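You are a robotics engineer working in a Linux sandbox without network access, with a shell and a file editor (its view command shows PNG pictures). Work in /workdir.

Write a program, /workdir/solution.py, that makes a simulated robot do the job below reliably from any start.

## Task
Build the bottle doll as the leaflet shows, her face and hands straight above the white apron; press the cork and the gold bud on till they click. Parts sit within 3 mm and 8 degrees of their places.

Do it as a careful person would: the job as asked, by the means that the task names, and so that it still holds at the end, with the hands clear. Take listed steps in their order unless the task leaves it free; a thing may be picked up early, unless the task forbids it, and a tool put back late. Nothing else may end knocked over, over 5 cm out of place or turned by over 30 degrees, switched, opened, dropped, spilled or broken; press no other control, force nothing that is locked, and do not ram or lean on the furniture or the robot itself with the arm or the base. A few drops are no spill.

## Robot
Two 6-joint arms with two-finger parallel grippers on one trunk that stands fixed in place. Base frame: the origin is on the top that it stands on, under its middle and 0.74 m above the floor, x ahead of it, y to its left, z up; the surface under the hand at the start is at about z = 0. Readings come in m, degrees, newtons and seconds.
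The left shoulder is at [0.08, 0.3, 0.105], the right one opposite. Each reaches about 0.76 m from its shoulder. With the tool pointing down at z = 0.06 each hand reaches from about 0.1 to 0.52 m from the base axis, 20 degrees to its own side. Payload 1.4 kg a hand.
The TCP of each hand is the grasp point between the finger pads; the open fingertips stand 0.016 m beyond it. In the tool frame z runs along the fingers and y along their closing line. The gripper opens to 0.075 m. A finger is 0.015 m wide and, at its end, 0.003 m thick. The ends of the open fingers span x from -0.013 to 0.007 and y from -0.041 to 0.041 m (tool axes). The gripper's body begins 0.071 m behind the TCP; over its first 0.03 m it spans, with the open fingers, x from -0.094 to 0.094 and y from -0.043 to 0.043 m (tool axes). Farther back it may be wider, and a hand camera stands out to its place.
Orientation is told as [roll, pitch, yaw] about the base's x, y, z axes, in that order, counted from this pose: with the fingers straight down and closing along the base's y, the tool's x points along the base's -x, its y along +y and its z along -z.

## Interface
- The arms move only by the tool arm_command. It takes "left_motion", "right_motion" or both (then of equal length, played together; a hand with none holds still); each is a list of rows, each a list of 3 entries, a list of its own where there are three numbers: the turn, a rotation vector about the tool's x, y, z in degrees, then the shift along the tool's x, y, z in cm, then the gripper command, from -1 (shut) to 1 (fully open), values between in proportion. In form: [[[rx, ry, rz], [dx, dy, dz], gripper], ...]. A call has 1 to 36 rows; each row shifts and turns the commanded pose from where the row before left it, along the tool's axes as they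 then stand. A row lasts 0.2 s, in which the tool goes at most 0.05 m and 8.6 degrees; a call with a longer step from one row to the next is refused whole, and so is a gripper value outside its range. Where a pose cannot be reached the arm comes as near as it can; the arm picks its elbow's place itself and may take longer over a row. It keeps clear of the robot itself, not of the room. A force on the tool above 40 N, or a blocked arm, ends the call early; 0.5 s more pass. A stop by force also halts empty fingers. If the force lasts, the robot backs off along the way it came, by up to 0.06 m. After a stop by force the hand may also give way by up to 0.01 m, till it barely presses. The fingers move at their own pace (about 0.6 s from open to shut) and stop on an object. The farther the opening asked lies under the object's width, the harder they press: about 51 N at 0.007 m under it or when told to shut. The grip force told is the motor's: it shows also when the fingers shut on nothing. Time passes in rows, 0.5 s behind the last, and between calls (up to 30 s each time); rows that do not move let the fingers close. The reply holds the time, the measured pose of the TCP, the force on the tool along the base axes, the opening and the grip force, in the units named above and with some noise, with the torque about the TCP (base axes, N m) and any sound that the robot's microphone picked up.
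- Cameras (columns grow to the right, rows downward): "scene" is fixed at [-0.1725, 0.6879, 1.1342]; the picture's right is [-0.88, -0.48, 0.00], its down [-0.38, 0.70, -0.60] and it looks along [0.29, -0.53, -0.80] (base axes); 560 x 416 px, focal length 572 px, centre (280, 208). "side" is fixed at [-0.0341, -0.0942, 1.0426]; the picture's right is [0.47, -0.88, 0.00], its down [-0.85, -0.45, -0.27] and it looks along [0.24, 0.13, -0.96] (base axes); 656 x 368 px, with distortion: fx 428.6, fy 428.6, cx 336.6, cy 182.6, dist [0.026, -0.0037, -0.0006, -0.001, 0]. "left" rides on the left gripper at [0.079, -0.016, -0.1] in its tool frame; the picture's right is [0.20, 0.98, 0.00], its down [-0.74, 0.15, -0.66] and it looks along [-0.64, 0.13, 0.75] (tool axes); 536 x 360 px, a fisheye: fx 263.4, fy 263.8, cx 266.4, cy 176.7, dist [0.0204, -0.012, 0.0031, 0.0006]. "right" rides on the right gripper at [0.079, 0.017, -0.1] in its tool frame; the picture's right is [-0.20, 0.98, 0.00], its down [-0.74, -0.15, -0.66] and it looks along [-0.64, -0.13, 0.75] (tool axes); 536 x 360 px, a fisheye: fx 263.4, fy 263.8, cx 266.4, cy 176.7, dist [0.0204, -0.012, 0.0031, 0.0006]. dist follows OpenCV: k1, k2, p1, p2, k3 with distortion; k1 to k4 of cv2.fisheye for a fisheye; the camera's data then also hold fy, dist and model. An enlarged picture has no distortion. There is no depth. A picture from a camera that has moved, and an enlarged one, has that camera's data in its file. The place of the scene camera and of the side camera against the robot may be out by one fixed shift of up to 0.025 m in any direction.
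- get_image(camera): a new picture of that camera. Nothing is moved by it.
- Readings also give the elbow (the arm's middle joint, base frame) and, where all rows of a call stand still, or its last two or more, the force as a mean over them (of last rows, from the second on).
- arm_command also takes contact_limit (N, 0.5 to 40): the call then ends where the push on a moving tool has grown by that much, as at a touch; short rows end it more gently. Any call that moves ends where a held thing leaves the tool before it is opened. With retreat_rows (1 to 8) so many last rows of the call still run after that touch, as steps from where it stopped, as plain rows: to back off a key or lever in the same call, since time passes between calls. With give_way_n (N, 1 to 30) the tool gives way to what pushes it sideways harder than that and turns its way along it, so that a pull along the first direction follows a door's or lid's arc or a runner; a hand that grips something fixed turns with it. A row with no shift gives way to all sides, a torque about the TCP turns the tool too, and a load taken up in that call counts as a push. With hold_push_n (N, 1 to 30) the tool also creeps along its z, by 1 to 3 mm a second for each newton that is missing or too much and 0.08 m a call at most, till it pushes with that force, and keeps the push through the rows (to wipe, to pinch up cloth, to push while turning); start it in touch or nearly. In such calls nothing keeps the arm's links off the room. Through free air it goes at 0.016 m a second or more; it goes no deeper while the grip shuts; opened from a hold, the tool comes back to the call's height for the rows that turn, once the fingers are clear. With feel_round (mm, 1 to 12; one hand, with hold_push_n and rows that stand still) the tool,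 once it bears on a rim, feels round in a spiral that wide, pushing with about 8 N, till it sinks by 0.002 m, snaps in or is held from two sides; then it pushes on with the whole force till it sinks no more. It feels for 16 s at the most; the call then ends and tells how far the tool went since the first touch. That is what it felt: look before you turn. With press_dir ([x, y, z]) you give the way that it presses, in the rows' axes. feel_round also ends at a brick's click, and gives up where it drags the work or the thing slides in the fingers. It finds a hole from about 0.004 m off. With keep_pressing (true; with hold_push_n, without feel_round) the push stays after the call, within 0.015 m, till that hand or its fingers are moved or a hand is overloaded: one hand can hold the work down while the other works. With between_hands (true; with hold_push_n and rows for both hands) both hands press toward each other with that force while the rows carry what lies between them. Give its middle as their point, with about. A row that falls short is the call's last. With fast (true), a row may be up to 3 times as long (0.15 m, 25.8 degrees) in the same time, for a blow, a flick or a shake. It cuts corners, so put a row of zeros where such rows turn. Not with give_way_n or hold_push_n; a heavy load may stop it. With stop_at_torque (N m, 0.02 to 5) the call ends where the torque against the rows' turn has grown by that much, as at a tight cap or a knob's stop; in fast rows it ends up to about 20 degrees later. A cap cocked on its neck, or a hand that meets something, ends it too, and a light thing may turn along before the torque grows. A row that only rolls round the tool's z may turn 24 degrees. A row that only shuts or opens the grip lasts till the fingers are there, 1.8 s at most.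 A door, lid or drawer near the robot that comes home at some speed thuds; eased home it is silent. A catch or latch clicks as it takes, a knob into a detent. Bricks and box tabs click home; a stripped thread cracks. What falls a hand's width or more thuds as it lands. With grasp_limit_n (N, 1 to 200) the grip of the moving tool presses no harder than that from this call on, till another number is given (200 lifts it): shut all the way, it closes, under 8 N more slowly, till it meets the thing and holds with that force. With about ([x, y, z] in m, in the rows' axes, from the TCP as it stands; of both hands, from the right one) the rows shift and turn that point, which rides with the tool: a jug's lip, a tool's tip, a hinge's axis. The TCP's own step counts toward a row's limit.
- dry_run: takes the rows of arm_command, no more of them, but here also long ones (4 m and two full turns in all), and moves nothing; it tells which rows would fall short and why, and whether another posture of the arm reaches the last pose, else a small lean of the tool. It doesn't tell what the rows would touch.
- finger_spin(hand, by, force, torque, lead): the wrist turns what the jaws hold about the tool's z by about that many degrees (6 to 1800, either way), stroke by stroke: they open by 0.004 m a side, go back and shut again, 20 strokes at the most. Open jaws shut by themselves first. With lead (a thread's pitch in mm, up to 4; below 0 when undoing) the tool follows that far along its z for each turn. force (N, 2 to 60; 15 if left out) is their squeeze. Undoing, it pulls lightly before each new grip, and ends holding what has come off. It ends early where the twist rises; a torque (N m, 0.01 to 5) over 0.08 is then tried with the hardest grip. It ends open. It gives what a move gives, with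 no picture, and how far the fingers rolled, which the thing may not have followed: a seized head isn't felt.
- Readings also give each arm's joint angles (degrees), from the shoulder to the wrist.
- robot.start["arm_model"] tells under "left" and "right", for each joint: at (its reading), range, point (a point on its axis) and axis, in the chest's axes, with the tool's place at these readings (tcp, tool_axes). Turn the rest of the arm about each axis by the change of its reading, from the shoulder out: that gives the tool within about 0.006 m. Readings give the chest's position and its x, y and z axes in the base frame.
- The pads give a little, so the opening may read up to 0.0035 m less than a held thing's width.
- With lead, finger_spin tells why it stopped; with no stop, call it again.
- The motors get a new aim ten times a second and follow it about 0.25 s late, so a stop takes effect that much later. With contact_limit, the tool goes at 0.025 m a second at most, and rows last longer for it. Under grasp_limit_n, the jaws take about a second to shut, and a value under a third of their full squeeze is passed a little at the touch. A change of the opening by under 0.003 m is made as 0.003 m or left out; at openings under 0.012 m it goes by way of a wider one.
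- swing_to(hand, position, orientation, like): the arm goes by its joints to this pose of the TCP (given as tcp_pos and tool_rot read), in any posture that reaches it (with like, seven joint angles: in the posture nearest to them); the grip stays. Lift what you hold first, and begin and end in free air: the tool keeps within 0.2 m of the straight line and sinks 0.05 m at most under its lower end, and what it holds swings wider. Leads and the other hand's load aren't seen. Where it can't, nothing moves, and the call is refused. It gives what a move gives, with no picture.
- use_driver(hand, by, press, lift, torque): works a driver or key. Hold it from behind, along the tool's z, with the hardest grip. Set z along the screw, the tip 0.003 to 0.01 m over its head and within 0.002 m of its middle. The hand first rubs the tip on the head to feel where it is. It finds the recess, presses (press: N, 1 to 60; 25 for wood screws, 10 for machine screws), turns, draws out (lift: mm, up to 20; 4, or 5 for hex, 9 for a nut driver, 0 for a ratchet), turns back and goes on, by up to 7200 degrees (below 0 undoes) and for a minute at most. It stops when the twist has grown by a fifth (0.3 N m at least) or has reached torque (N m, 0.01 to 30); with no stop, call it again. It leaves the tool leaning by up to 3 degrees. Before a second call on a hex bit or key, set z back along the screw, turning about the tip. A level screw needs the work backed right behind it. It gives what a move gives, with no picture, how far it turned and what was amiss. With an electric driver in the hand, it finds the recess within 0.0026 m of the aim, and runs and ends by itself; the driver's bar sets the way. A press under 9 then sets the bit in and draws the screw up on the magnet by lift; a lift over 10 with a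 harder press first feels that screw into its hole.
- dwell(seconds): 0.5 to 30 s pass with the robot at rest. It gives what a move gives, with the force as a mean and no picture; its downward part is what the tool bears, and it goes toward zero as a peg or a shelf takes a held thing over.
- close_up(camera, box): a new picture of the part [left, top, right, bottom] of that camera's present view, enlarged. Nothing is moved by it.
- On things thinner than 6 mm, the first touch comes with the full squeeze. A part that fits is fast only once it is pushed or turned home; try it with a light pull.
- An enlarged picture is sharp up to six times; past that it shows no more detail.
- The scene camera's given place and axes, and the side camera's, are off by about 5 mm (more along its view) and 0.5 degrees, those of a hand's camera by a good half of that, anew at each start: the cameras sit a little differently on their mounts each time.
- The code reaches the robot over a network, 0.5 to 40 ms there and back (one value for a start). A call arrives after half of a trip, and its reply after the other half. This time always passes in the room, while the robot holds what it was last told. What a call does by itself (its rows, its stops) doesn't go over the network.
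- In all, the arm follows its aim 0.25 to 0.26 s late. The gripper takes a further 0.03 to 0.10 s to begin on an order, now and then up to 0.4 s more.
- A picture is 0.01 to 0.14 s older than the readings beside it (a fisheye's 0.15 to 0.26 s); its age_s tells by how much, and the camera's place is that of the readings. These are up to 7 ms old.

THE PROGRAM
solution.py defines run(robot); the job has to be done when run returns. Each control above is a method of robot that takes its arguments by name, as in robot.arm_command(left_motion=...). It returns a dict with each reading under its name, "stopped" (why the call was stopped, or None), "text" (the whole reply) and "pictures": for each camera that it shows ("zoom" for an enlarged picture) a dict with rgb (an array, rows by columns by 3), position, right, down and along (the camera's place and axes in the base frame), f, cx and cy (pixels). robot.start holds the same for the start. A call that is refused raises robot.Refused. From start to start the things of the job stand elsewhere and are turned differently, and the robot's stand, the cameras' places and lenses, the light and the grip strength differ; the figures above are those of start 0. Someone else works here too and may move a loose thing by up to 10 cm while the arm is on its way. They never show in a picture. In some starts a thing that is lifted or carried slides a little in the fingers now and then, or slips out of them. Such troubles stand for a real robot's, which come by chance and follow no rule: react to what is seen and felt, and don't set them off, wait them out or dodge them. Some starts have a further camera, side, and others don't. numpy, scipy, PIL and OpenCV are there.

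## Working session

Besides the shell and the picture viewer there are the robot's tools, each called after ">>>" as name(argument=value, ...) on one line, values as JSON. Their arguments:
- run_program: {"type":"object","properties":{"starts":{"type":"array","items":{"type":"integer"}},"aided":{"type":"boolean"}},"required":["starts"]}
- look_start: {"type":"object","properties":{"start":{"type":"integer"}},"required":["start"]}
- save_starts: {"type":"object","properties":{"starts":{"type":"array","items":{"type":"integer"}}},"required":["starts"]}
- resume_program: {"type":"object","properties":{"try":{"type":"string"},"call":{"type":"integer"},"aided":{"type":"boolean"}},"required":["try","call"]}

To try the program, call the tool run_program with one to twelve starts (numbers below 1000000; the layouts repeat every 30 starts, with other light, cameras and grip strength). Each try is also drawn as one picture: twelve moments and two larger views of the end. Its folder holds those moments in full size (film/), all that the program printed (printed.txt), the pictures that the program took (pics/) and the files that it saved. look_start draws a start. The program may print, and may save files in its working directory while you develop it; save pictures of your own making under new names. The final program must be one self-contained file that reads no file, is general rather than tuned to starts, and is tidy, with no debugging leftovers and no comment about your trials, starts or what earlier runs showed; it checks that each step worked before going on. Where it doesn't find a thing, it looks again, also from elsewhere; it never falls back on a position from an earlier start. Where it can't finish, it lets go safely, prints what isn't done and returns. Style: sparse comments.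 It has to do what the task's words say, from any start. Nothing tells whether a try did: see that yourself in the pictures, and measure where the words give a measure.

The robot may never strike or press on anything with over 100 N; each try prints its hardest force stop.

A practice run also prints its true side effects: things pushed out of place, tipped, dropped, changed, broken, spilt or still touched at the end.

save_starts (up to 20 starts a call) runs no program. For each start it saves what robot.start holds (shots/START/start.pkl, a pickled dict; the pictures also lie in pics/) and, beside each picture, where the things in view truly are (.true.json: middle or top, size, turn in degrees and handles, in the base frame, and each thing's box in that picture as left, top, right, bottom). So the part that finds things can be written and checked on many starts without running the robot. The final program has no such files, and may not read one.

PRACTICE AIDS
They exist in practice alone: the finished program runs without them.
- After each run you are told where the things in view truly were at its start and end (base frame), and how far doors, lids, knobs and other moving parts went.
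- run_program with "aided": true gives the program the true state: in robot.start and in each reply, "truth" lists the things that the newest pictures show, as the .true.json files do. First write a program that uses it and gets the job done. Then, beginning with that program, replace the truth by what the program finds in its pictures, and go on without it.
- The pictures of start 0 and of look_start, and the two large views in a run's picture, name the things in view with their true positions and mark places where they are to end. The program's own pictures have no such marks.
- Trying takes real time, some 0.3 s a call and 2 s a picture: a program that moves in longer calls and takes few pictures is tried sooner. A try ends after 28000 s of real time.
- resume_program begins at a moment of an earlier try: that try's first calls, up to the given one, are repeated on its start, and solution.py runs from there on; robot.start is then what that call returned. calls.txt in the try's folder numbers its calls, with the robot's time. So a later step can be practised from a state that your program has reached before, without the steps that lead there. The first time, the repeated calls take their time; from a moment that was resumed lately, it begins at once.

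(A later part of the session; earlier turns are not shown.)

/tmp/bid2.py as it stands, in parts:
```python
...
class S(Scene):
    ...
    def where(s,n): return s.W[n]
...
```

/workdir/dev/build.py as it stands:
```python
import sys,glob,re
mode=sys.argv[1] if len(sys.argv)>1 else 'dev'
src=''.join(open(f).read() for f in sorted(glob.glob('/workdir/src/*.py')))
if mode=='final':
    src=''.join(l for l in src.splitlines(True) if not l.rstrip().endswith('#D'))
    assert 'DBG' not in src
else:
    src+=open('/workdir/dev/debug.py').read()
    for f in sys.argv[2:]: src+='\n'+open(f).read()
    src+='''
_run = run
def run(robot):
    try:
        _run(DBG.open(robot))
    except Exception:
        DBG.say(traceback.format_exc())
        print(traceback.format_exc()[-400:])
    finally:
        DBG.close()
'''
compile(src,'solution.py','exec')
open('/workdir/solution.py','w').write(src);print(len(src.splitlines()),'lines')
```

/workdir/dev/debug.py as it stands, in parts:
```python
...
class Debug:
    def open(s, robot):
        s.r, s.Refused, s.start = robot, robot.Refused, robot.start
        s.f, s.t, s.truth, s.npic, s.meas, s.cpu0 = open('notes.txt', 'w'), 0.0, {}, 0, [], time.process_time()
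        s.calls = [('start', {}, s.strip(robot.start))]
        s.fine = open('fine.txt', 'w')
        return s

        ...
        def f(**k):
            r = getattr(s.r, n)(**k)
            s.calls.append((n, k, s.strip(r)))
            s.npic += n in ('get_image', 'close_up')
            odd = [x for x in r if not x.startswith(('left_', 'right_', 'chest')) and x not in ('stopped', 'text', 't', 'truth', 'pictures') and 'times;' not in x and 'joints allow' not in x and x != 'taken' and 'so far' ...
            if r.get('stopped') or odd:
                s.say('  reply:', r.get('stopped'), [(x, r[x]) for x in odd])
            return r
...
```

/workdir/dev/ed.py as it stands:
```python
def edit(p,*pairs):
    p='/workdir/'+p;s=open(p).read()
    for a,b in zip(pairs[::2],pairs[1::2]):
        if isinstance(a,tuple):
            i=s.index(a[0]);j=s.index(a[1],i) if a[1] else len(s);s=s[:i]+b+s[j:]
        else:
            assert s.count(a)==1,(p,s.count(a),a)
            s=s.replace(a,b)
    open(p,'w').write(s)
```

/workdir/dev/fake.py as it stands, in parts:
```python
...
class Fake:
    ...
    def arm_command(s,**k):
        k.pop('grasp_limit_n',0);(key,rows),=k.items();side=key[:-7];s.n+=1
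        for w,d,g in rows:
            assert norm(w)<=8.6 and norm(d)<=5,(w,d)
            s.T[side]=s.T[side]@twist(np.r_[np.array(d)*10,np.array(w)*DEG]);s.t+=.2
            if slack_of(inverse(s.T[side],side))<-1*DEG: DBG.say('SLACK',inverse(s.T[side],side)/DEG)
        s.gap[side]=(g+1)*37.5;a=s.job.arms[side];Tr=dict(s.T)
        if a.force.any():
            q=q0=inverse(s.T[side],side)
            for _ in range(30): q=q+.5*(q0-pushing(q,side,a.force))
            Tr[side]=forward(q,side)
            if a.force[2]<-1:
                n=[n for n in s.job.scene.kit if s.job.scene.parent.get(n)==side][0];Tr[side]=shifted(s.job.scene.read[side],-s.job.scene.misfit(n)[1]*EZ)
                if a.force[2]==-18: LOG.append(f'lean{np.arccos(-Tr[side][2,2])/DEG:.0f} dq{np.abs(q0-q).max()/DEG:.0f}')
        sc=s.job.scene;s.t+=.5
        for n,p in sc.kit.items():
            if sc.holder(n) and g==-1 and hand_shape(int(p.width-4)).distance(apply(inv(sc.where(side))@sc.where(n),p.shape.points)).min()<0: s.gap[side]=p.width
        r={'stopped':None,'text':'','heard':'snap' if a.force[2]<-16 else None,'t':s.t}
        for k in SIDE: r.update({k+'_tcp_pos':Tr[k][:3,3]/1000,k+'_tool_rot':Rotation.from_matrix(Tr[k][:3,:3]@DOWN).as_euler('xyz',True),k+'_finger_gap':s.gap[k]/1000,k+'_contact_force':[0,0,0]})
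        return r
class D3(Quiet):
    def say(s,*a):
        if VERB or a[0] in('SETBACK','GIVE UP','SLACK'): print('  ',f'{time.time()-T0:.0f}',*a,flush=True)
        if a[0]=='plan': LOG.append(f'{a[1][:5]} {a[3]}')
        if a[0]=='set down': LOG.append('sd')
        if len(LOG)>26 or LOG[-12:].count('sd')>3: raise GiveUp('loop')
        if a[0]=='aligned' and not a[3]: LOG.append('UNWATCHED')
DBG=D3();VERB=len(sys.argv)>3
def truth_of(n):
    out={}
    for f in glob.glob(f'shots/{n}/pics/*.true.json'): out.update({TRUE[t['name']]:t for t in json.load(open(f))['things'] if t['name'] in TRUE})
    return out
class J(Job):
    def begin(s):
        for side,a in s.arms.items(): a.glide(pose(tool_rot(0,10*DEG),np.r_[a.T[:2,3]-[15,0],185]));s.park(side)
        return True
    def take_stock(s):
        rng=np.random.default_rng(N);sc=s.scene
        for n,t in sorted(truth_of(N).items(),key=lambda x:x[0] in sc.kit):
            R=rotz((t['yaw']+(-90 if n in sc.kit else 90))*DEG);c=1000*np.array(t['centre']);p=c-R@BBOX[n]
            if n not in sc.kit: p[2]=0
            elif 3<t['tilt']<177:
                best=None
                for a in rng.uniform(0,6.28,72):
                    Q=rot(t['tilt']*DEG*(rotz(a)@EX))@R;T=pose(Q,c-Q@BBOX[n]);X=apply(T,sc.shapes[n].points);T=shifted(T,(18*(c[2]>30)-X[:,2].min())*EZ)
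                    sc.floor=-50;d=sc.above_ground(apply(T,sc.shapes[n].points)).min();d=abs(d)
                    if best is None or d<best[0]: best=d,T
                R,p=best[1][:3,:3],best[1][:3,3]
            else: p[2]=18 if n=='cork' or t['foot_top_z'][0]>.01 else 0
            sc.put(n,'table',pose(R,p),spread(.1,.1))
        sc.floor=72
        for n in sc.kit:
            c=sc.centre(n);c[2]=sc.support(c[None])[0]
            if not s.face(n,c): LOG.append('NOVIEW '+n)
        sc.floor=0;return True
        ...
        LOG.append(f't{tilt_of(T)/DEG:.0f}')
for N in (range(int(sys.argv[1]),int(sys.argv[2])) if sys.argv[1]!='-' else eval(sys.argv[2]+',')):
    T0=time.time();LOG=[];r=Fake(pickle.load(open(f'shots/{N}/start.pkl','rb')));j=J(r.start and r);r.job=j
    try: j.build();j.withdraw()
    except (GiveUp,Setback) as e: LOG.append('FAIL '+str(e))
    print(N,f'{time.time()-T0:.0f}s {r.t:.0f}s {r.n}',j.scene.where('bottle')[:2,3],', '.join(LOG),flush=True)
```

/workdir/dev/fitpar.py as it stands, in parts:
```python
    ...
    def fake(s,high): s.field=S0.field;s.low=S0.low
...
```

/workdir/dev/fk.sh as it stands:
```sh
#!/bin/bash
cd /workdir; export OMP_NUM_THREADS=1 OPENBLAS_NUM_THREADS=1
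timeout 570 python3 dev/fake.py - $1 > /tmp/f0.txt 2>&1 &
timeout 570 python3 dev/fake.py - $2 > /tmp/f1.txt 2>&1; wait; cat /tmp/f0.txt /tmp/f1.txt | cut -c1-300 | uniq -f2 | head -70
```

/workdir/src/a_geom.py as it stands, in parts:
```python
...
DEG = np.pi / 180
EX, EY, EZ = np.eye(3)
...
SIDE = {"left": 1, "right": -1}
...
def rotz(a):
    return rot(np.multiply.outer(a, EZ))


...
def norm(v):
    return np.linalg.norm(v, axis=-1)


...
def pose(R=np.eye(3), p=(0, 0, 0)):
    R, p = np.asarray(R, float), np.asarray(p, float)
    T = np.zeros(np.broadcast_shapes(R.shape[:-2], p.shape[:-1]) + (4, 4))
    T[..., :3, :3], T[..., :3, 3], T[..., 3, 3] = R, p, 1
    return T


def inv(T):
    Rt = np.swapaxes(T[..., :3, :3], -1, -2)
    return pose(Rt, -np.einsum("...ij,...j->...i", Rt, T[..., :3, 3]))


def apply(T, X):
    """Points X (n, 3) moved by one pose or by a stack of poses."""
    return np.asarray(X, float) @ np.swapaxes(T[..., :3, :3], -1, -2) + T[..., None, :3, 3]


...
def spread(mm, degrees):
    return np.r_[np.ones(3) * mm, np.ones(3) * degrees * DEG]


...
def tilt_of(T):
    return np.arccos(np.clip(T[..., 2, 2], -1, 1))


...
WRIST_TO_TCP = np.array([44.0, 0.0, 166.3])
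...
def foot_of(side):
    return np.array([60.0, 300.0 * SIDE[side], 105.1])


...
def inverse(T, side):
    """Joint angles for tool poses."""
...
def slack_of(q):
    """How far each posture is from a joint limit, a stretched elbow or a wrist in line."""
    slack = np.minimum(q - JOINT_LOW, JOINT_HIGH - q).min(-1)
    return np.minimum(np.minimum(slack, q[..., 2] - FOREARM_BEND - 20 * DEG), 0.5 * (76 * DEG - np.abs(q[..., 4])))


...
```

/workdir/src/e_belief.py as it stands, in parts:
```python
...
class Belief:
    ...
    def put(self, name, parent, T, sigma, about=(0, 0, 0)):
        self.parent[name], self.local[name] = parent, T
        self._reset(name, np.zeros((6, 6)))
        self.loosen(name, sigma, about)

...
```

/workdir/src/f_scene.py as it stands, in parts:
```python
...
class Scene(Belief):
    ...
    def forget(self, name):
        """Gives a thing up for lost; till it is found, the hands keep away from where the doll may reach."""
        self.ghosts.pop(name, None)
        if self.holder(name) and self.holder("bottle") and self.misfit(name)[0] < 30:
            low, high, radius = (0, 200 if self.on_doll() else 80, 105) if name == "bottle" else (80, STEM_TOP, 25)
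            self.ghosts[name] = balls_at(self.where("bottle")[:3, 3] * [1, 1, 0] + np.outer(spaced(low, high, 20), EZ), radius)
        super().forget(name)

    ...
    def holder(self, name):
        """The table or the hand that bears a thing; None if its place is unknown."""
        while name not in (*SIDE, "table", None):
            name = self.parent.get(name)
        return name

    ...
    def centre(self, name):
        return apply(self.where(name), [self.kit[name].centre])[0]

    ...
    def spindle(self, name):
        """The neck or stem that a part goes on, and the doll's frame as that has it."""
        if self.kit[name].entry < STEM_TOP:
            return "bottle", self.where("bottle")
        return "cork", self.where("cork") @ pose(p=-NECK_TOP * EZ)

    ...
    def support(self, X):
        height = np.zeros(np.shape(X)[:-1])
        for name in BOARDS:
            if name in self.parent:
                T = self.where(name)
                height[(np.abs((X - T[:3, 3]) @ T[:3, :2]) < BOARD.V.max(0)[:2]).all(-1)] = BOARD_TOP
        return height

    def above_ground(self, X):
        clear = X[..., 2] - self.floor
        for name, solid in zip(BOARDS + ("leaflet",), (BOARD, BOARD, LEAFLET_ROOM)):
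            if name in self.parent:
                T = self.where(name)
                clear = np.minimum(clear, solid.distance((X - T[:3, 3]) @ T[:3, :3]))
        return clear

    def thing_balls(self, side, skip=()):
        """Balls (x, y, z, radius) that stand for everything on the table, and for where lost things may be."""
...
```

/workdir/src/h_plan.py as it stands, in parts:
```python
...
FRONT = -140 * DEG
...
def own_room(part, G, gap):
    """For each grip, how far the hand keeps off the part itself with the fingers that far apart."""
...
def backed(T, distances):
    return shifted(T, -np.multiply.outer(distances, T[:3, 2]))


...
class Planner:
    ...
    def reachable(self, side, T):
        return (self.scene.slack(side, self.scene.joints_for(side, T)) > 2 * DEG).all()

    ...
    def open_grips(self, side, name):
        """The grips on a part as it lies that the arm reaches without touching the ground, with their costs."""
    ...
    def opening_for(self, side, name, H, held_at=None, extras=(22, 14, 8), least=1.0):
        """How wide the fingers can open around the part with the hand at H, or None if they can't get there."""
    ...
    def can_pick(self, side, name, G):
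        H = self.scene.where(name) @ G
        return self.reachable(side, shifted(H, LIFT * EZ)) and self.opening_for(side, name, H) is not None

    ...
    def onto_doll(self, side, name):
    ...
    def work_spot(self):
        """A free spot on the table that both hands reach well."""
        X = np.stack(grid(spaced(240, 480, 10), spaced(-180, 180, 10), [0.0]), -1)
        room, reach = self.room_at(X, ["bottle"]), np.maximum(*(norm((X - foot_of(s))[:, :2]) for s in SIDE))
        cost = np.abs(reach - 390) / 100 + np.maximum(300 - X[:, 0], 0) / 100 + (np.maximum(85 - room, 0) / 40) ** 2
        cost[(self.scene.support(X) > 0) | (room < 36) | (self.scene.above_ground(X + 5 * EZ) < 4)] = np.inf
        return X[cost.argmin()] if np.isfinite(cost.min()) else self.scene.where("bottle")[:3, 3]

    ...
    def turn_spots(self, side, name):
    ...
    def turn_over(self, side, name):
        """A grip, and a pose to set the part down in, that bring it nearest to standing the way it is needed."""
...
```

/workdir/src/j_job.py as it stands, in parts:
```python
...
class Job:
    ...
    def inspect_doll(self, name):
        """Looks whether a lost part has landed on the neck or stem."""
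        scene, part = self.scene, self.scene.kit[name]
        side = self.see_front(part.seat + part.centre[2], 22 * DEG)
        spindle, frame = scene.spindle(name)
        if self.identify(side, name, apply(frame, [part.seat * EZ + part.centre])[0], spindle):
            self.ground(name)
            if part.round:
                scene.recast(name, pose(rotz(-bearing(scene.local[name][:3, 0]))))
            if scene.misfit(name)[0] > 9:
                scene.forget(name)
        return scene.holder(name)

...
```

```bash
cd /workdir && python3 - <<'E'
exec(open('/workdir/dev/ed.py').read())
edit('dev/fake.py',
"rng=np.random.default_rng(N);sc=s.scene\n        for n,t in sorted(truth_of(N).items(),key=lambda x:x[0] in sc.kit):\n",
"rng=np.random.default_rng(N);sc=s.scene\n        for n,t in sorted(truth_of(N%30).items(),key=lambda x:x[0] in sc.kit):\n",
"        sc.floor=72\n        for n in sc.kit:\n",
"""        if N>=1000:
            sc.floor=0
            for n in sc.kit:
                if n in('cork','bud'): continue
                T=sc.where(n);c=sc.centre(n);flat=abs(apply(T,sc.shapes[n].points)[:,2].min()-sc.support(c[None])[0])<2
                if not flat or 8*DEG<tilt_of(T)<80*DEG: continue
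                for k in range(60):
                    d=rotz(rng.uniform(0,6.28))@EX*rng.uniform(30,100)*(rng.random()<.4);a=rng.uniform(-3.14,3.14)*(n!='bodice')+rng.uniform(-.5,.5)
                    U=pose(p=c+d)@pose(rotz(a))@pose(p=-c)@T;X=apply(U,sc.shapes[n].points);b=sc.thing_balls(None,[n])
                    if np.ptp(sc.support(np.r_[X,X+[6,6,0],X-[6,6,0],X+[6,-6,0],X-[6,-6,0],c[None]]))==0 and (norm(X[::4,None]-b[:,:3])-b[:,3]).min()>14 and min(norm((c+d-foot_of(q))[:2]) for q in SIDE)>110 and 150<(c+d)[0]<520 and abs((c+d)[1])<500:
                        sc.put(n,'table',U,spread(.1,.1));break
        sc.floor=72\n        for n in sc.kit:\n""",
"open(f'shots/{N}/start.pkl'","open(f'shots/{N%30}/start.pkl'",
"LOG.append('FAIL '+str(e))","LOG.append('FAIL '+str(e)+' '+str({n:(j.scene.centre(n).round().tolist(),round(tilt_of(j.scene.where(n))/DEG)) for n in j.scene.kit if n not in j.done and j.scene.holder(n)}))")
E
python3 dev/build.py dev; bash dev/fk.sh 21,5,1000,1001,1002,1003,1004,1005 1006,1007,1008,1009,1010,1011,1012,1013
```

```text
2748 lines
21 36s 585s 368 [300.  60.] t0, sd, sash 1.05, bodic 1.19, neckl 1.44, cork 1.8, lean22 dq5, head 1.06, pad 1.53, large 1.4, small 1.07, bud 3.12, lean46 dq12
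   25 SLACK [-119.   -40.9  118.3  204.6   22.5  121.5]
   25 SLACK [-117.5  -38.4  121.1  199.5   23.6  120. ]
   25 SLACK [-116.6  -37.1  122.5  196.9   24.2  119.3]
   25 SLACK [-115.   -37.2  122.9  195.5   23.7  117.7]
   25 SLACK [-111.6  -37.4  123.4  192.8   23.   114.5]
   25 SLACK [-107.4  -37.7  124.2  189.3   22.   110.6]
   25 SLACK [-103.3  -37.9  124.9  185.9   21.1  106.7]
   25 SLACK [-99.2 -38.2 125.6 182.6  20.1 102.9]
   25 SLACK [-95.2 -38.4 126.3 179.2  19.2  99.1]
   25 SLACK [-91.2 -38.6 127.  175.9  18.2  95.3]
   25 SLACK [-87.3 -38.9 127.7 172.7  17.3  91.6]
   25 SLACK [-83.3 -39.1 128.4 169.4  16.5  87.9]
   25 SLACK [-79.4 -39.4 129.1 166.2  15.6  84.2]
   25 SLACK [-75.6 -39.6 129.8 163.1  14.7  80.6]
   25 SLACK [-71.7 -39.8 130.5 159.9  13.8  77. ]
   25 SLACK [-67.9 -40.  131.1 156.7  12.9  73.4]
   25 SLACK [-64.2 -40.3 131.8 153.6  12.   69.8]
   25 SLACK [-60.4 -40.5 132.5 150.5  11.2  66.3]
   25 SLACK [-56.7 -40.7 133.1 147.5  10.3  62.8]
   25 SLACK [-53.  -41.  133.8 144.4   9.5  59.3]
   25 SLACK [-49.3 -41.2 134.4 141.4   8.6  55.9]
   25 SLACK [-45.6 -41.4 135.  138.4   7.8  52.4]
   25 SLACK [-41.9 -41.6 135.7 135.3   6.9  49. ]
   25 SLACK [-38.3 -41.9 136.3 132.3   6.1  45.6]
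   25 SLACK [-34.7 -42.1 137.  129.3   5.3  42.2]
   25 SLACK [-31.  -42.3 137.6 126.4   4.4  38.8]
   25 SLACK [-27.4 -42.5 138.2 123.4   3.6  35.4]
   25 SLACK [-23.8 -42.7 138.9 120.4   2.8  32. ]
   25 SLACK [-20.2 -42.9 139.5 117.5   1.9  28.7]
   25 SLACK [-16.7 -43.2 140.1 114.5   1.1  25.3]
   25 SLACK [-13.1 -43.4 140.8 111.6   0.3  21.9]
   25 SLACK [ -9.5 -43.6 141.4 108.6  -0.6  18.5]
   25 SLACK [ -5.9 -43.8 142.  105.7  -1.4  15.2]
   25 SLACK [ -2.4 -44.1 142.7 102.7  -2.2  11.8]
   25 SLACK [  1.2 -44.3 143.3  99.8  -3.1   8.4]
   25 SLACK [  4.8 -44.5 143.9  96.8  -3.9   5. ]
   25 SLACK [  8.4 -44.7 144.6  93.8  -4.7   1.6]
   25 SLACK [ 12.  -45.  145.2  90.8  -5.6  -1.7]
5 53s 669s 413 [310.    0.1] t0, sd, sash 1.14, bodic 1.17, neckl 1.44, cork 1.84, lean30 dq7, head None, t56, sd, head None, t3, sd, head 0.97, pad 1.76, large 0.76, small 1.12, bud 3.08, lean38 dq12
1000 40s 565s 361 [310.3  -0.3] t0, sd, sash 1.06, bodic 1.13, neckl 1.44, cork 1.84, lean30 dq7, head 0.96, pad 1.85, large 1.04, small 1.05, bud 3.04, lean45 dq12
1001 48s 635s 393 [310.3   0.3] t0, sd, sash 1.06, bodic 1.28, neckl 1.43, cork 1.84, lean30 dq7, head None, t0, sd, head 1.03, pad 1.54, large 0.93, small 1.29, bud 3.17, lean38 dq12
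1002 43s 608s 388 [310.   0.] t0, sd, sash 1.07, bodic 1.23, neckl 1.44, cork 1.83, lean30 dq7, head None, t0, sd, head 1.08, pad 1.73, large 0.81, small 1.05, bud 3.07, lean45 dq12
1003 35s 566s 363 [310.4  -0.3] t0, sd, sash 1.16, bodic 1.22, neckl 1.44, cork 1.83, lean30 dq7, head 1.79, pad 1.5, large 1.03, small 1.08, bud 3.07, lean38 dq12
1004 33s 567s 362 [300.3  10.3] t0, sd, sash 1.04, bodic 1.18, neckl 1.44, cork 1.83, lean30 dq7, head 1.0, pad 1.45, large 0.74, small 1.02, bud 2.92, lean53 dq10
   29 SETBACK the small pot can't be gripped
1005 29s 465s 296 [310.   -0.1] t0, sd, sash 1.06, bodic 1.16, neckl 1.43, cork 1.83, lean30 dq7, head None, t0, sd, head 1.03, pad 1.55, large 0.74, small None, small None, FAIL small pot {'bud': ([325.0, -240.0, 29.0], 0)}
   31 SETBACK the small pot can't be gripped
1006 31s 432s 275 [310.   0.] t0, sd, sash 1.06, bodic 1.23, neckl 1.44, cork 1.84, lean30 dq7, head 1.23, pad 0.97, large 0.79, small None, small None, FAIL small pot {'bud': ([336.0, -191.0, 29.0], 0)}
1007 37s 606s 374 [300.  30.] t0, sd, sash 1.05, bodic 1.26, neckl 1.43, cork 1.82, lean30 dq7, head 1.09, pad 1.76, large 0.83, small 1.15, bud 3.09, lean38 dq12
1008 41s 627s 389 [310.   0.] t0, sd, sash 1.05, bodic 1.17, neckl 1.44, cork 1.83, lean30 dq7, head None, t0, sd, head 1.06, pad 1.65, large 1.23, small 1.1, bud 3.11, lean38 dq12
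1009 43s 593s 381 [310.  -0.] t0, sd, sash 1.06, bodic 1.14, neckl 1.43, cork 1.83, lean30 dq7, head None, t0, sd, head 0.89, pad 1.09, large 0.79, small 1.41, bud 3.08, lean45 dq12
1010 43s 606s 376 [300.3  49.7] t0, sd, sash 1.05, bodic 1.13, neckl 1.43, cork 1.8, lean22 dq5, head 0.67, pad 1.4, large 0.7, small 1.07, bud 3.02, lean46 dq12
1011 40s 641s 393 [300.  60.] t0, sd, sash 1.05, bodic 1.23, neckl 1.44, cork 1.8, lean22 dq5, head None, t0, sd, head 1.0, pad 1.53, large 1.93, small 1.07, bud 3.12, lean46 dq12
1012 38s 645s 397 [300.  20.] t0, sd, sash 1.09, bodic 1.18, neckl 1.46, cork 1.82, lean30 dq7, head None, t0, sd, head 0.76, pad 1.54, large 0.91, small 1.05, bud 3.03, lean38 dq12
1013 35s 577s 366 [310.3  -0.3] t0, sd, sash 1.18, bodic 1.31, neckl 1.44, cork 1.84, lean30 dq7, head 1.51, pad 1.51, large 1.11, small 1.09, bud 3.01, lean45 dq12
```

```bash
cd /workdir && sed -n 95,227p src/a_geom.py; sed -n 1,128p src/f_scene.py
```

```text
    return rotz(heading) @ rot(np.multiply.outer(-lean, EY)) @ DOWN @ rot(np.multiply.outer(bank, EX))


def grid(*axes):
    return [g.ravel() for g in np.meshgrid(*axes, indexing="ij")]


def spaced(low, high, step):
    return np.arange(low, high + step / 2, step)


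def blend(A, B, s):
    w = rotvec(A[:3, :3].T @ B[:3, :3])
    return pose(A[:3, :3] @ rot(np.outer(s, w)), A[:3, 3] + np.outer(s, B[:3, 3] - A[:3, 3]))


# ---------------------------------------------------------------- arm kinematics

UPPER_ARM, FOREARM, FOREARM_BEND, WRIST = 264.0, 252.24, 13.76 * DEG, 74.0
WRIST_TO_TCP = np.array([44.0, 0.0, 166.3])
JOINT_LOW = np.array([-140, -88, 2, -88, -88, -118]) * DEG
JOINT_HIGH = np.array([140, 118, 175, 88, 88, 118]) * DEG
STIFFNESS = np.array([80, 80, 80, 10, 10, 10]) * 1000.0


def foot_of(side):
    return np.array([60.0, 300.0 * SIDE[side], 105.1])


def forward(q, side, chain=False):
    """Tool pose at joint angles q; with chain also each joint's axis and a point on it."""
    q = np.asarray(q, float)
    a, b, c, d, e, f = np.moveaxis(q, -1, 0)
    out = np.stack([np.cos(a), np.sin(a), 0 * a], -1)
    across = np.cross(EZ, out)

    def link(angle):
        return np.sin(angle)[..., None] * out + np.cos(angle)[..., None] * EZ

    foot = foot_of(side) + 0 * out
    shoulder = foot + 20 * out
    elbow = shoulder + UPPER_ARM * link(b)
    knuckle = elbow + FOREARM * link(b + c - FOREARM_BEND)
    wrist = knuckle + WRIST * link(b + c + d)
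    z = np.cos(e)[..., None] * link(b + c + d) + np.sin(e)[..., None] * across
    x0 = link(b + c + d + np.pi / 2)
    x = np.cos(f)[..., None] * x0 + np.sin(f)[..., None] * np.cross(z, x0)
    R = np.stack([x, np.cross(z, x), z], -1)
    T = pose(R, wrist + R @ WRIST_TO_TCP)
    if not chain:
        return T
    axes = np.stack([EZ + 0 * out, across, across, across, -x0, z], -2)
    return T, axes, np.stack([foot, shoulder, elbow, knuckle, wrist, wrist], -2)


def inverse(T, side):
    """Joint angles for tool poses."""
    x, z = T[..., :3, 0], T[..., :3, 2]
    w = T[..., :3, 3] - T[..., :3, :3] @ WRIST_TO_TCP - foot_of(side)
    a = bearing(w)
    out = np.stack([np.cos(a), np.sin(a), 0 * a], -1)
    pitch = np.arctan2(np.sum(z * out, -1), z[..., 2]) % (2 * np.pi)
    r = np.hypot(w[..., 0], w[..., 1]) - 20 - WRIST * np.sin(pitch)
    h = w[..., 2] - WRIST * np.cos(pitch)
    cos = (r * r + h * h - UPPER_ARM ** 2 - FOREARM ** 2) / (2 * UPPER_ARM * FOREARM)
    bend = np.arccos(np.clip(cos, -1, 1))
    b = np.arctan2(r, h) - np.arctan2(FOREARM * np.sin(bend), UPPER_ARM + FOREARM * np.cos(bend))
    c = bend + FOREARM_BEND
    e = np.arcsin(np.clip(np.sum(z * np.cross(EZ, out), -1), -1, 1))
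    x0 = np.cos(pitch)[..., None] * out - np.sin(pitch)[..., None] * EZ
    f = np.arctan2(np.sum(x * np.cross(z, x0), -1), np.sum(x * x0, -1))
    return np.stack([a, b, c, pitch - b - c, e, f], -1)


def slack_of(q):
    """How far each posture is from a joint limit, a stretched elbow or a wrist in line."""
    slack = np.minimum(q - JOINT_LOW, JOINT_HIGH - q).min(-1)
    return np.minimum(np.minimum(slack, q[..., 2] - FOREARM_BEND - 20 * DEG), 0.5 * (76 * DEG - np.abs(q[..., 4])))


def pushing(q, side, force):
    """The joint angles to ask for so that the soft joints stay at q and the tool exerts the force."""
    T, axes, points = forward(q, side, True)
    return q + np.sum(np.cross(axes, T[..., None, :3, 3] - points) * np.asarray(force)[..., None, :], -1) / STIFFNESS


def read_pose(reply, side):
    R = Rotation.from_euler("xyz", reply[side + "_tool_rot"], degrees=True).as_matrix() @ DOWN
    return pose(R, 1000 * np.array(reply[side + "_tcp_pos"]))


# ---------------------------------------------------------------- cameras

class Picture:
    """One picture with its lens; told is the camera pose that came with it."""

    def __init__(self, data, camera):
        self.camera, self.rgb, self.gain = camera, data["rgb"], np.ones(3, np.float32)
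        self.f = np.array([data["f"], data.get("fy", data["f"])], float)
        self.c = np.array([data["cx"], data["cy"]], float) - 0.5
        self.model, self.k = data.get("model"), data.get("dist")
        self.size = np.array(self.rgb.shape[1::-1])
        u, _, vt = np.linalg.svd(np.c_[data["right"], data["down"], data["along"]])
        self.told = pose(u @ vt, 1000 * np.array(data["position"]))

    def project(self, X):
        z, k = X[..., 2:], self.k
        if self.model == "fisheye":
            r = norm(X[..., :2])[..., None] + 1e-9
            t = np.minimum(np.arctan2(r, z), 1.6)
            s = t * (1 + k[0] * t ** 2 + k[1] * t ** 4 + k[2] * t ** 6 + k[3] * t ** 8) / r
            return X[..., :2] * s * self.f + self.c
        xy = X[..., :2] / np.maximum(z, 1e-3)
        if k is not None:
            r2 = np.minimum(np.sum(xy * xy, -1, keepdims=True), 2)
            xy = xy * (1 + k[0] * r2 + k[1] * r2 ** 2)
        return xy * self.f + self.c

    def rays(self, uv):
        xy = (np.asarray(uv, float) - self.c) / self.f
        d, k = norm(xy)[..., None] + 1e-9, self.k
        t = d
        if self.model == "fisheye":
            for _ in range(6):
                t = d / (1 + k[0] * t ** 2 + k[1] * t ** 4 + k[2] * t ** 6 + k[3] * t ** 8)
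            return np.concatenate([xy / d * np.sin(t), np.cos(t)], -1)
        if k is not None:
            for _ in range(6):
                t = d / (1 + k[0] * t ** 2 + k[1] * t ** 4)
        return unit(np.concatenate([xy / d * t, np.ones_like(t)], -1))

    def holds(self, uv, border=0):
        return ((uv >= border) & (uv <= self.size - 1 - border)).all(-1)


BOARDS = ("left board", "right board")
LEAFLET_ROOM = Solid([np.vstack([LEAFLET.V - 6 * EX, LEAFLET.V + 120 * EX])], "white")
FAR = 30.0


def other(side):
    return "right" if side == "left" else "left"


def balls_at(X, radius):
    return np.c_[X, np.full(len(X), radius)]


def link_points(q, side):
    """Points along the forearm, the wrist and the motor on it."""
    _, axes, points = forward(q, side, True)
    elbow, knuckle, wrist = (points[..., j, None, :] for j in (2, 3, 4))
    forearm = elbow + (knuckle - elbow) * np.linspace(0, 1, 7)[:, None]
    return np.concatenate([forearm, (knuckle + wrist) / 2, wrist, wrist + 70 * axes[..., 4, None, :]], -2)


def upper_arm(side, T):
    """Balls for an arm's foot and upper arm, with the room that the other arm has to leave them."""
    foot, shoulder, elbow = forward(inverse(T, side), side, True)[2][:3]
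    return balls_at(np.vstack([np.linspace(foot * [1, 1, 0], foot, 3), np.linspace(shoulder, elbow, 8)]), 64)


def off_own_foot(side, corners):
    x, y, z = np.moveaxis(corners - foot_of(side) * [1, 1, 0], -1, 0)
    return np.maximum(np.hypot(x, np.maximum(np.abs(y) - 55 * np.clip(1 - z / 130, 0, 1), 0)) - 68, z - 180).min(-1)


def resting_pose(side):
    return pose(tool_rot(0, 35 * DEG), [320, 385 * SIDE[side], 255])


class Scene(Belief):
    """The belief with shapes: what covers what in a picture, and how much room a hand has."""

    def __init__(self, reply):
        self.kit = make_kit()
        super().__init__(reply)
        self.shapes = {name: part.shape for name, part in self.kit.items()}
        self.shapes.update({BOARDS[0]: BOARD, BOARDS[1]: BOARD, "leaflet": LEAFLET})
        self.floor, self.ghosts, self.score = 135.0, {}, 0.0

    def loosen(self, name, sigma, about=(0, 0, 0)):
        super().loosen(name, sigma * [1, 1, 1, 1, 1, not (name in self.kit and self.kit[name].round)], about)

    def doubt_depth(self, side, name, depth):
        """Allows for what one camera sees poorly: how far off a held part is, and how it leans that way."""
        grip = inv(self.local[name])[:3, 3]
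        ray = unit(grip - (inv(self.where(name)) @ self.where(side + " camera"))[:3, 3])
        self.allow(name, [np.r_[depth * ray, 0 * EZ], np.r_[0 * EZ, 1.5 * DEG * unit(np.cross(ray, EZ))]], grip)

    def forget(self, name):
        """Gives a thing up for lost; till it is found, the hands keep away from where the doll may reach."""
        self.ghosts.pop(name, None)
        if self.holder(name) and self.holder("bottle") and self.misfit(name)[0] < 30:
            low, high, radius = (0, 200 if self.on_doll() else 80, 105) if name == "bottle" else (80, STEM_TOP, 25)
            self.ghosts[name] = balls_at(self.where("bottle")[:3, 3] * [1, 1, 0] + np.outer(spaced(low, high, 20), EZ), radius)
        super().forget(name)

    def figure(self, name):
        """A thing's shape together with what sits firmly on it, and the names of all that."""
        riders = [rider for rider in self.kit if self.parent.get(rider) == name and rider != "cork"]
        members = [(self.shapes[name], pose())] + [(self.shapes[rider], self.local[rider]) for rider in riders]
        return Group(members) if riders else self.shapes[name], [name] + riders

    def things(self):
        return [name for name in self.shapes if self.holder(name)]

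    def holder(self, name):
        """The table or the hand that bears a thing; None if its place is unknown."""
        while name not in (*SIDE, "table", None):
            name = self.parent.get(name)
        return name

    def carried(self, side):
        return [name for name in self.things() if self.holder(name) == side]

    def centre(self, name):
        return apply(self.where(name), [self.kit[name].centre])[0]

    def on_doll(self):
        return [name for name in self.kit if self.parent.get(name) in ("bottle", "cork")]

    def spindle(self, name):
        """The neck or stem that a part goes on, and the doll's frame as that has it."""
        if self.kit[name].entry < STEM_TOP:
            return "bottle", self.where("bottle")
        return "cork", self.where("cork") @ pose(p=-NECK_TOP * EZ)

    def misfit(self, name):
        """How far a part is beside its place and above it, and how far it is tilted and turned."""
        T = inv(self.where("bottle")) @ self.where(name)
        return norm(T[:2, 3]), T[2, 3] - self.kit[name].seat, tilt_of(T), bearing(T[:3, 0]) * self.kit[name].faces

    def turn_doubt(self, name):
        J = self.trace(name)[1][5]
        return np.sqrt(J @ self.P @ J)

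    def support(self, X):
        height = np.zeros(np.shape(X)[:-1])
        for name in BOARDS:
            if name in self.parent:
                T = self.where(name)
                height[(np.abs((X - T[:3, 3]) @ T[:3, :2]) < BOARD.V.max(0)[:2]).all(-1)] = BOARD_TOP
        return height

    def above_ground(self, X):
        clear = X[..., 2] - self.floor
        for name, solid in zip(BOARDS + ("leaflet",), (BOARD, BOARD, LEAFLET_ROOM)):
            if name in self.parent:
                T = self.where(name)
                clear = np.minimum(clear, solid.distance((X - T[:3, 3]) @ T[:3, :3]))
        return clear

    def thing_balls(self, side, skip=()):
        """Balls (x, y, z, radius) that stand for everything on the table, and for where lost things may be."""
        balls = [balls_at(np.outer(spaced(0, 600, 30), EZ), 58)]
        balls += [ghost for name, ghost in self.ghosts.items() if name not in self.parent]
        if side:
            balls.append(upper_arm(other(side), resting_pose(other(side))))
        for name in self.things():
            if name in skip or self.holder(name) in SIDE and side in (None, self.holder(name)):
```

```bash
cd /workdir && python3 - <<'E'
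exec(open('/workdir/dev/ed.py').read())
edit('dev/fake.py',
"if slack_of(inverse(s.T[side],side))<-1*DEG: DBG.say('SLACK',inverse(s.T[side],side)/DEG)",
"""q=inverse(s.T[side],side);rw=norm((s.T[side][:3,3]-s.T[side][:3,:3]@WRIST_TO_TCP-foot_of(side))[:2]);s.rmin=min(getattr(s,'rmin',999),rw)
            if (slack_of(q)<-1*DEG or rw<70) and s.n>getattr(s,'said',-9)+2: s.said=s.n;DBG.say('SLACK',side,q/DEG,round(rw),s.T[side][:3,3],[f.name for f in __import__('traceback').extract_stack()[-9:-2]])""",
"        if a[0]=='plan': LOG.append(f'{a[1][:5]} {a[3]}')\n","        if a[0]=='plan': LOG.append(f'{a[1][:5]} {a[3]}'+(' '+str(j.scene.centre(a[1]).round()[:2])+f' T{tilt_of(j.scene.where(a[1]))/DEG:.0f}' if a[3] is None else ''))\n",
"{r.n}',","{r.n} rmin {r.rmin:.0f}',")
E
bash dev/fk.sh 5,0 1005,1006
```

```text
   26 SLACK right [ 56.5 -54.3 110.5  22.3 -19.  -54.8] 48 [ 241.9 -185.3  464.1] ['persist', 'step', 'place', 'set_down', 'go', 'travel', 'follow']
   36 SLACK right [ 34.6 -56.1 124.9  61.6  27.3 -77.5] 64 [ 191.  -163.3  233.1] ['persist', 'step', 'place', 'set_down', 'go', 'travel', 'follow']
5 55s 669s 413 rmin 1 [310.    0.1] t0, sd, sash 1.14, bodic 1.17, neckl 1.44, cork 1.84, lean30 dq7, head None [ 480. -143.] T93, t56, sd, head None [190. -90.] T56, t3, sd, head 0.97, pad 1.76, large 0.76, small 1.12, bud 3.08, lean38 dq12
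0 35s 610s 384 rmin 119 [310.   0.] t0, sd, sash 1.14, bodic 1.24, neckl 1.43, cork 1.83, lean30 dq7, head 1.2, pad 1.55, large 0.82, small None [ 165. -306.] T0, t0, sd, small 1.15, bud 3.19, lean38 dq12
   33 SETBACK the small pot can't be gripped
1005 33s 465s 296 rmin 148 [310.   -0.1] t0, sd, sash 1.06, bodic 1.16, neckl 1.43, cork 1.83, lean30 dq7, head None [ 258. -315.] T0, t0, sd, head 1.03, pad 1.55, large 0.74, small None [ 288. -130.] T60, small None [ 288. -130.] T60, FAIL small pot {'bud': ([325.0, -240.0, 29.0], 0)}
   11 SLACK right [ 39.6 -54.9 113.6  59.2  18.   -3.8] 48 [ 158.3 -155.8  287.3] ['sits', 'see_front', 'see_doll', 'go_shut', 'go', 'travel', 'follow']
   32 SETBACK the small pot can't be gripped
1006 32s 432s 275 rmin 35 [310.   0.] t0, sd, sash 1.06, bodic 1.23, neckl 1.44, cork 1.84, lean30 dq7, head 1.23, pad 0.97, large 0.79, small None [261. -92.] T30, small None [261. -92.] T30, FAIL small pot {'bud': ([336.0, -191.0, 29.0], 0)}
```

```bash
cd /workdir && cat > /tmp/dbg1.py <<'E'
import sys
sys.argv=['x','-',sys.argv[1]]
src=open('/workdir/dev/fake.py').read().replace("            scene.forget(name)","")
exec(src.split('for N in (range')[0])
N=int(sys.argv[2]);T0=time.time();LOG=[];r=Fake(pickle.load(open(f'shots/{N%30}/start.pkl','rb')));j=J(r);r.job=j
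j.begin();j.take_stock();sc=j.scene;pl=j.planner
spot=pl.work_spot();sc.put('bottle','table',pose(rotz(FRONT),spot),spread(.1,.1))
name='small pot'
for n in list(sc.kit)[1:]:
    if n==name: break
    sp,fr=sc.spindle(n);sc.put(n,sp,inv(sc.where(sp))@fr@pose(p=sc.kit[n].seat*EZ),spread(.1,.1))
T=sc.where(name);print(T.round(2),sc.where('right board').round(2),sc.above_ground(apply(T,sc.kit[name].shape.points)).min(), apply(T,sc.kit[name].shape.points)[:,2].min())
for side in SIDE:
    G,c=pl.open_grips(side,name);print(side,len(G))
    o=np.argsort(c)[:400];ok=[pl.can_pick(side,name,G[i]) for i in o];print(sum(ok))
    for i in o[:8]:
        H=T@G[i];print(c[i].round(2),H[:3,2].round(2),H[:3,1].round(2),pl.reachable(side,backed(H,np.array([0,48]))),pl.opening_for(side,name,H),[own_room(sc.kit[name],G[i][None],31+e).round(1) for e in (8,14,22)])
    print(pl.onto_doll(side,name) is not None, pl.turn_over(side,name) is not None,pl.turn_spots(side,name))
E
python3 /tmp/dbg1.py 1005 & python3 /tmp/dbg1.py 1006 > /tmp/o2.txt; wait; cat /tmp/o2.txt
```

```text
[[   0.3   -0.4   -0.9  297.5]
 [   0.9    0.4    0.1 -131. ]
 [   0.3   -0.8    0.5   10.2]
 [   0.     0.     0.     1. ]] [[   1.    -0.2    0.   330. ]
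 [   0.2    1.     0.  -239. ]
 [   0.     0.     1.     0. ]
 [   0.     0.     0.     1. ]] 0.0 0.0
left 0
0
False False [array([340., 290.,  18.]), array([190.,  90.,   0.]), array([250., 140.,   0.])]
right 0
0
False False [array([190., -90.,   0.]), array([ 320., -410.,    0.]), array([ 390., -390.,    0.])]
[[ -0.2  -0.9   0.3 257.6]
 [  0.9  -0.1   0.4 -96.3]
 [ -0.3   0.3   0.9   4.3]
 [  0.    0.    0.    1. ]] [[   1.    -0.3    0.   341. ]
 [   0.3    1.     0.  -189. ]
 [   0.     0.     1.     0. ]
 [   0.     0.     0.     1. ]] 0.0 0.0
left 2
0
1.29 [-0.3 -0.3 -0.9] [ 0.9 -0.2 -0.2] True None [array([4.]), array([4.]), array([4.])]
1.44 [-0.3 -0.1 -0.9] [ 0.9 -0.2 -0.2] False None [array([4.]), array([4.]), array([4.])]
False False [array([350., 320.,  18.]), array([300., 150.,   0.]), array([190.,  90.,   0.])]
right 17
0
1.1 [-0.2  0.2 -0.9] [-0.9  0.2  0.2] True None [array([4.]), array([4.]), array([4.])]
1.1 [-0.2  0.1 -1. ] [-0.9  0.2  0.2] True None [array([4.]), array([4.]), array([4.])]
1.12 [-0.2  0.4 -0.9] [-0.9  0.2  0.2] True None [array([4.]), array([4.]), array([4.])]
1.14 [-0.3 -0.  -1. ] [-0.9  0.2  0.2] True None [array([4.]), array([4.]), array([4.])]
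1.24 [-0.3 -0.1 -0.9] [-0.9  0.2  0.2] True None [array([4.]), array([4.]), array([4.])]
1.26 [-0.2  0.4 -0.9] [-0.9  0.2  0.2] True None [array([4.]), array([4.]), array([4.])]
1.28 [-0.2  0.2 -0.9] [-0.9  0.2  0.2] True None [array([4.]), array([4.]), array([4.])]
1.28 [-0.2  0.1 -1. ] [-0.9  0.2  0.2] True None [array([4.]), array([4.]), array([4.])]
False False [array([ 330., -380.,    0.]), array([ 400., -360.,    0.]), array([190., -50.,   0.])]
```

```bash
cd /workdir && cat dev/debug.py | head -90; cat dev/lib.py | head -50; grep -n "def slack" -A4 src/*.py
```

```text
import pickle, time, traceback
np.set_printoptions(precision=1, suppress=True, linewidth=220)
TRUE = {'doll head': 'head', 'yarn pad': 'pad', 'large water pot': 'large pot', 'small water pot': 'small pot', 'gold bud': 'bud',
        'dress bottle': 'bottle', 'yarn sash': 'sash', 'bodice': 'bodice', 'pearl necklace': 'necklace', 'long-stemmed cork': 'cork',
        'bodice board': 'left board', 'bead board': 'right board', 'doll leaflet': 'leaflet'}
BBOX = {'head': [-5.8, 0, 18], 'bodice': [5.0, 0, 14], 'cork': [0, 0, 48.2], 'left board': [0, 0, 9], 'right board': [0, 0, 14],
        'leaflet': [89.5, 0, 133], 'bottle': [0, 0, 65], 'sash': [0, 0, 5], 'necklace': [0, 0, 4.5], 'pad': [0, 0, 4],
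        'large pot': [0, 0, 14], 'small pot': [0, 0, 11], 'bud': [0, 0, 11]}


class Debug:
    def open(s, robot):
        s.r, s.Refused, s.start = robot, robot.Refused, robot.start
        s.f, s.t, s.truth, s.npic, s.meas, s.cpu0 = open('notes.txt', 'w'), 0.0, {}, 0, [], time.process_time()
        s.calls = [('start', {}, s.strip(robot.start))]
        s.fine = open('fine.txt', 'w')
        return s

    def strip(s, r):
        for t in r.get('truth', []):
            if t['name'] in TRUE:
                s.truth[TRUE[t['name']]] = t
        s.t = r.get('t', s.t)
        out = dict(r)
        out['pictures'] = {k: {a: b for a, b in p.items() if a != 'rgb'} for k, p in r.get('pictures', {}).items()}
        return out

    def __getattr__(s, n):
        if n not in ('arm_command', 'get_image', 'close_up', 'dwell', 'dry_run'):
            raise AttributeError(n)

        def f(**k):
            r = getattr(s.r, n)(**k)
            s.calls.append((n, k, s.strip(r)))
            s.npic += n in ('get_image', 'close_up')
            odd = [x for x in r if not x.startswith(('left_', 'right_', 'chest')) and x not in ('stopped', 'text', 't', 'truth', 'pictures') and 'times;' not in x and 'joints allow' not in x and x != 'taken' and 'so far' not in x]
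            if r.get('stopped') or odd:
                s.say('  reply:', r.get('stopped'), [(x, r[x]) for x in odd])
            return r
        return f

    def enough(s):
        s.setbacks = s.__dict__.get('setbacks', 0) + 1
        return s.setbacks > 11 or s.t > 1500

    def head(s):
        return f'[{len(s.calls) - 1} {s.t:.0f}s c{time.process_time() - s.cpu0:.0f}]'

    def say(s, *a):
        print(s.head(), *a, file=s.f, flush=True)
        s.note(*a)

    def note(s, *a):
        print(s.head(), *a, file=s.fine, flush=True)

    def off(s, scene, name):
        if name not in s.truth or name not in scene.parent:
            return ''
        t, T = s.truth[name], scene.where(name)
        d = apply(T, [BBOX[name]])[0] - 1000 * np.array(t['centre'])
        yaw = wrap(bearing(T[:3, 0]) - (t['yaw'] + (90 if name.endswith(('board', 'leaflet')) else -90)) * DEG) / DEG
        return f"off{d} tilt {tilt_of(T) / DEG:.1f}/{t['tilt']}" + (f' dyaw {yaw:.1f}' if name in ('bottle', 'bodice', 'head', 'left board', 'right board', 'leaflet') else '')

    def measured(s, scene, pic, name, M, fit, paint, loose, surprise, seen):
        side = pic.camera
        d = untwist(inv(M) @ fit.T)
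        s.note(f'   see p{s.npic} {side[0]} {name} sc {fit.score:.2f} n {fit.count} pt {paint:.2f} {"LOOSE " * loose}su {surprise:.1f} '
               f'{"" if seen else "UNSEEN "}d {norm(d[:3]):.1f} {norm(d[3:]) / DEG:.1f}', s.off(scene, name))
        back = inv(scene.where(side + ' camera'))
        s.meas.append(dict(pic=getattr(pic, 'number', s.npic), call=len(s.calls) - 1, side=side, name=name, M=M, T=fit.T, score=fit.score, count=fit.count, paint=paint,
                           seen=seen, gap=dict(scene.gap), gain=pic.gain, camera=inv(back), parent=scene.parent.get(name),
                           poses={n: back @ scene.where(n) for n in scene.things() + list(SIDE)}, truth=s.truth.get(name)))

    def close(s):
        s.say('end; pictures', s.npic)
        pickle.dump(dict(calls=s.calls, meas=s.meas), open('log.pkl', 'wb'))


DBG = Debug()
import pickle,time,sys,glob,os,json
for f in sorted(glob.glob('/workdir/src/*.py')): exec(compile(open(f).read(),f,'exec'))
exec(open('/workdir/dev/debug.py').read())
np.set_printoptions(precision=2,suppress=True,linewidth=200)
_s=open('/workdir/dev/models.py').read();exec(_s[_s.index('def overlay'):])
class Quiet:
    def __getattr__(s,n): return lambda *a,**k: ''
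DBG=Quiet()
def rgb_of(f): return cv2.imread(f)[...,::-1].copy()
class Run:
    def __init__(s,d):
        s.dir=d;L=pickle.load(open(d+'/log.pkl','rb'));s.calls,s.meas=L['calls'],L['meas']
        s.files=sorted(f for f in glob.glob(d+'/pics/*.png') if not os.path.basename(f).startswith('000_'))
        s.files.sort(key=lambda f:int(os.path.basename(f).split('_')[0]))
        s.piccalls=[i for i,c in enumerate(s.calls) if c[0] in('get_image','close_up')]
        s.start=s.calls[0][2]
        for k,p in s.start['pictures'].items():
            if os.path.exists(f'{d}/pics/000_{k}.png'): p['rgb']=rgb_of(f'{d}/pics/000_{k}.png')
    def data(s,n):
        c=s.calls[s.piccalls[n-1]];d=dict(list(c[2]['pictures'].values())[0]);d['rgb']=rgb_of(s.files[n-1]);return d,c[1]['camera']
    def pic(s,n): return Picture(*s.data(n))
    def reply(s,n):
        return next(c[2] for c in s.calls[s.piccalls[n-1]::-1] if 'left_tcp_pos' in c[2])
    def truth(s,n=None):
        out={}
        for c in s.calls[:1 if n is None else s.piccalls[n-1]+1]: out.update({TRUE[t['name']]:t for t in c[2].get('truth',[]) if t['name'] in TRUE})
        return out
def scatter(panels,cols,size=(260,200)):
    ims=[]
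    for title,x,y,lim in panels:
        im=np.full((size[1],size[0],3),255,np.uint8);x0,x1,y0,y1=lim
        P=lambda a,b:(int((a-x0)/(x1-x0)*size[0]),int((y1-b)/(y1-y0)*size[1]))
        cv2.line(im,P(x0,0),P(x1,0),(190,)*3);cv2.line(im,P(0,y0),P(0,y1),(190,)*3);cv2.rectangle(im,(0,0),size,(0,0,0))
        for a,b in zip(x,y): cv2.circle(im,P(a,np.clip(b,y0,y1)),2,(200,0,0),-1)
        cv2.putText(im,title,(4,14),0,.45,(0,0,0));ims.append(im)
    cv2.imwrite('/tmp/a.png',np.vstack([np.hstack(ims[i:i+cols]) for i in range(0,len(ims),cols)]))
src/a_geom.py:169:def slack_of(q):
src/a_geom.py-170-    """How far each posture is from a joint limit, a stretched elbow or a wrist in line."""
src/a_geom.py-171-    slack = np.minimum(q - JOINT_LOW, JOINT_HIGH - q).min(-1)
src/a_geom.py-172-    return np.minimum(np.minimum(slack, q[..., 2] - FOREARM_BEND - 20 * DEG), 0.5 * (76 * DEG - np.abs(q[..., 4])))
src/a_geom.py-173-
--
src/e_belief.py:109:    def slack(self, side, q):
src/e_belief.py-110-        """Commands are held to the limits by the readings, and the joints meet their stops at their true angles."""
src/e_belief.py-111-        return np.minimum(slack_of(q), slack_of(q + self.error[side][:6]) - 0.5 * DEG)
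src/e_belief.py-112-
src/e_belief.py-113-    def joints(self, side):
```

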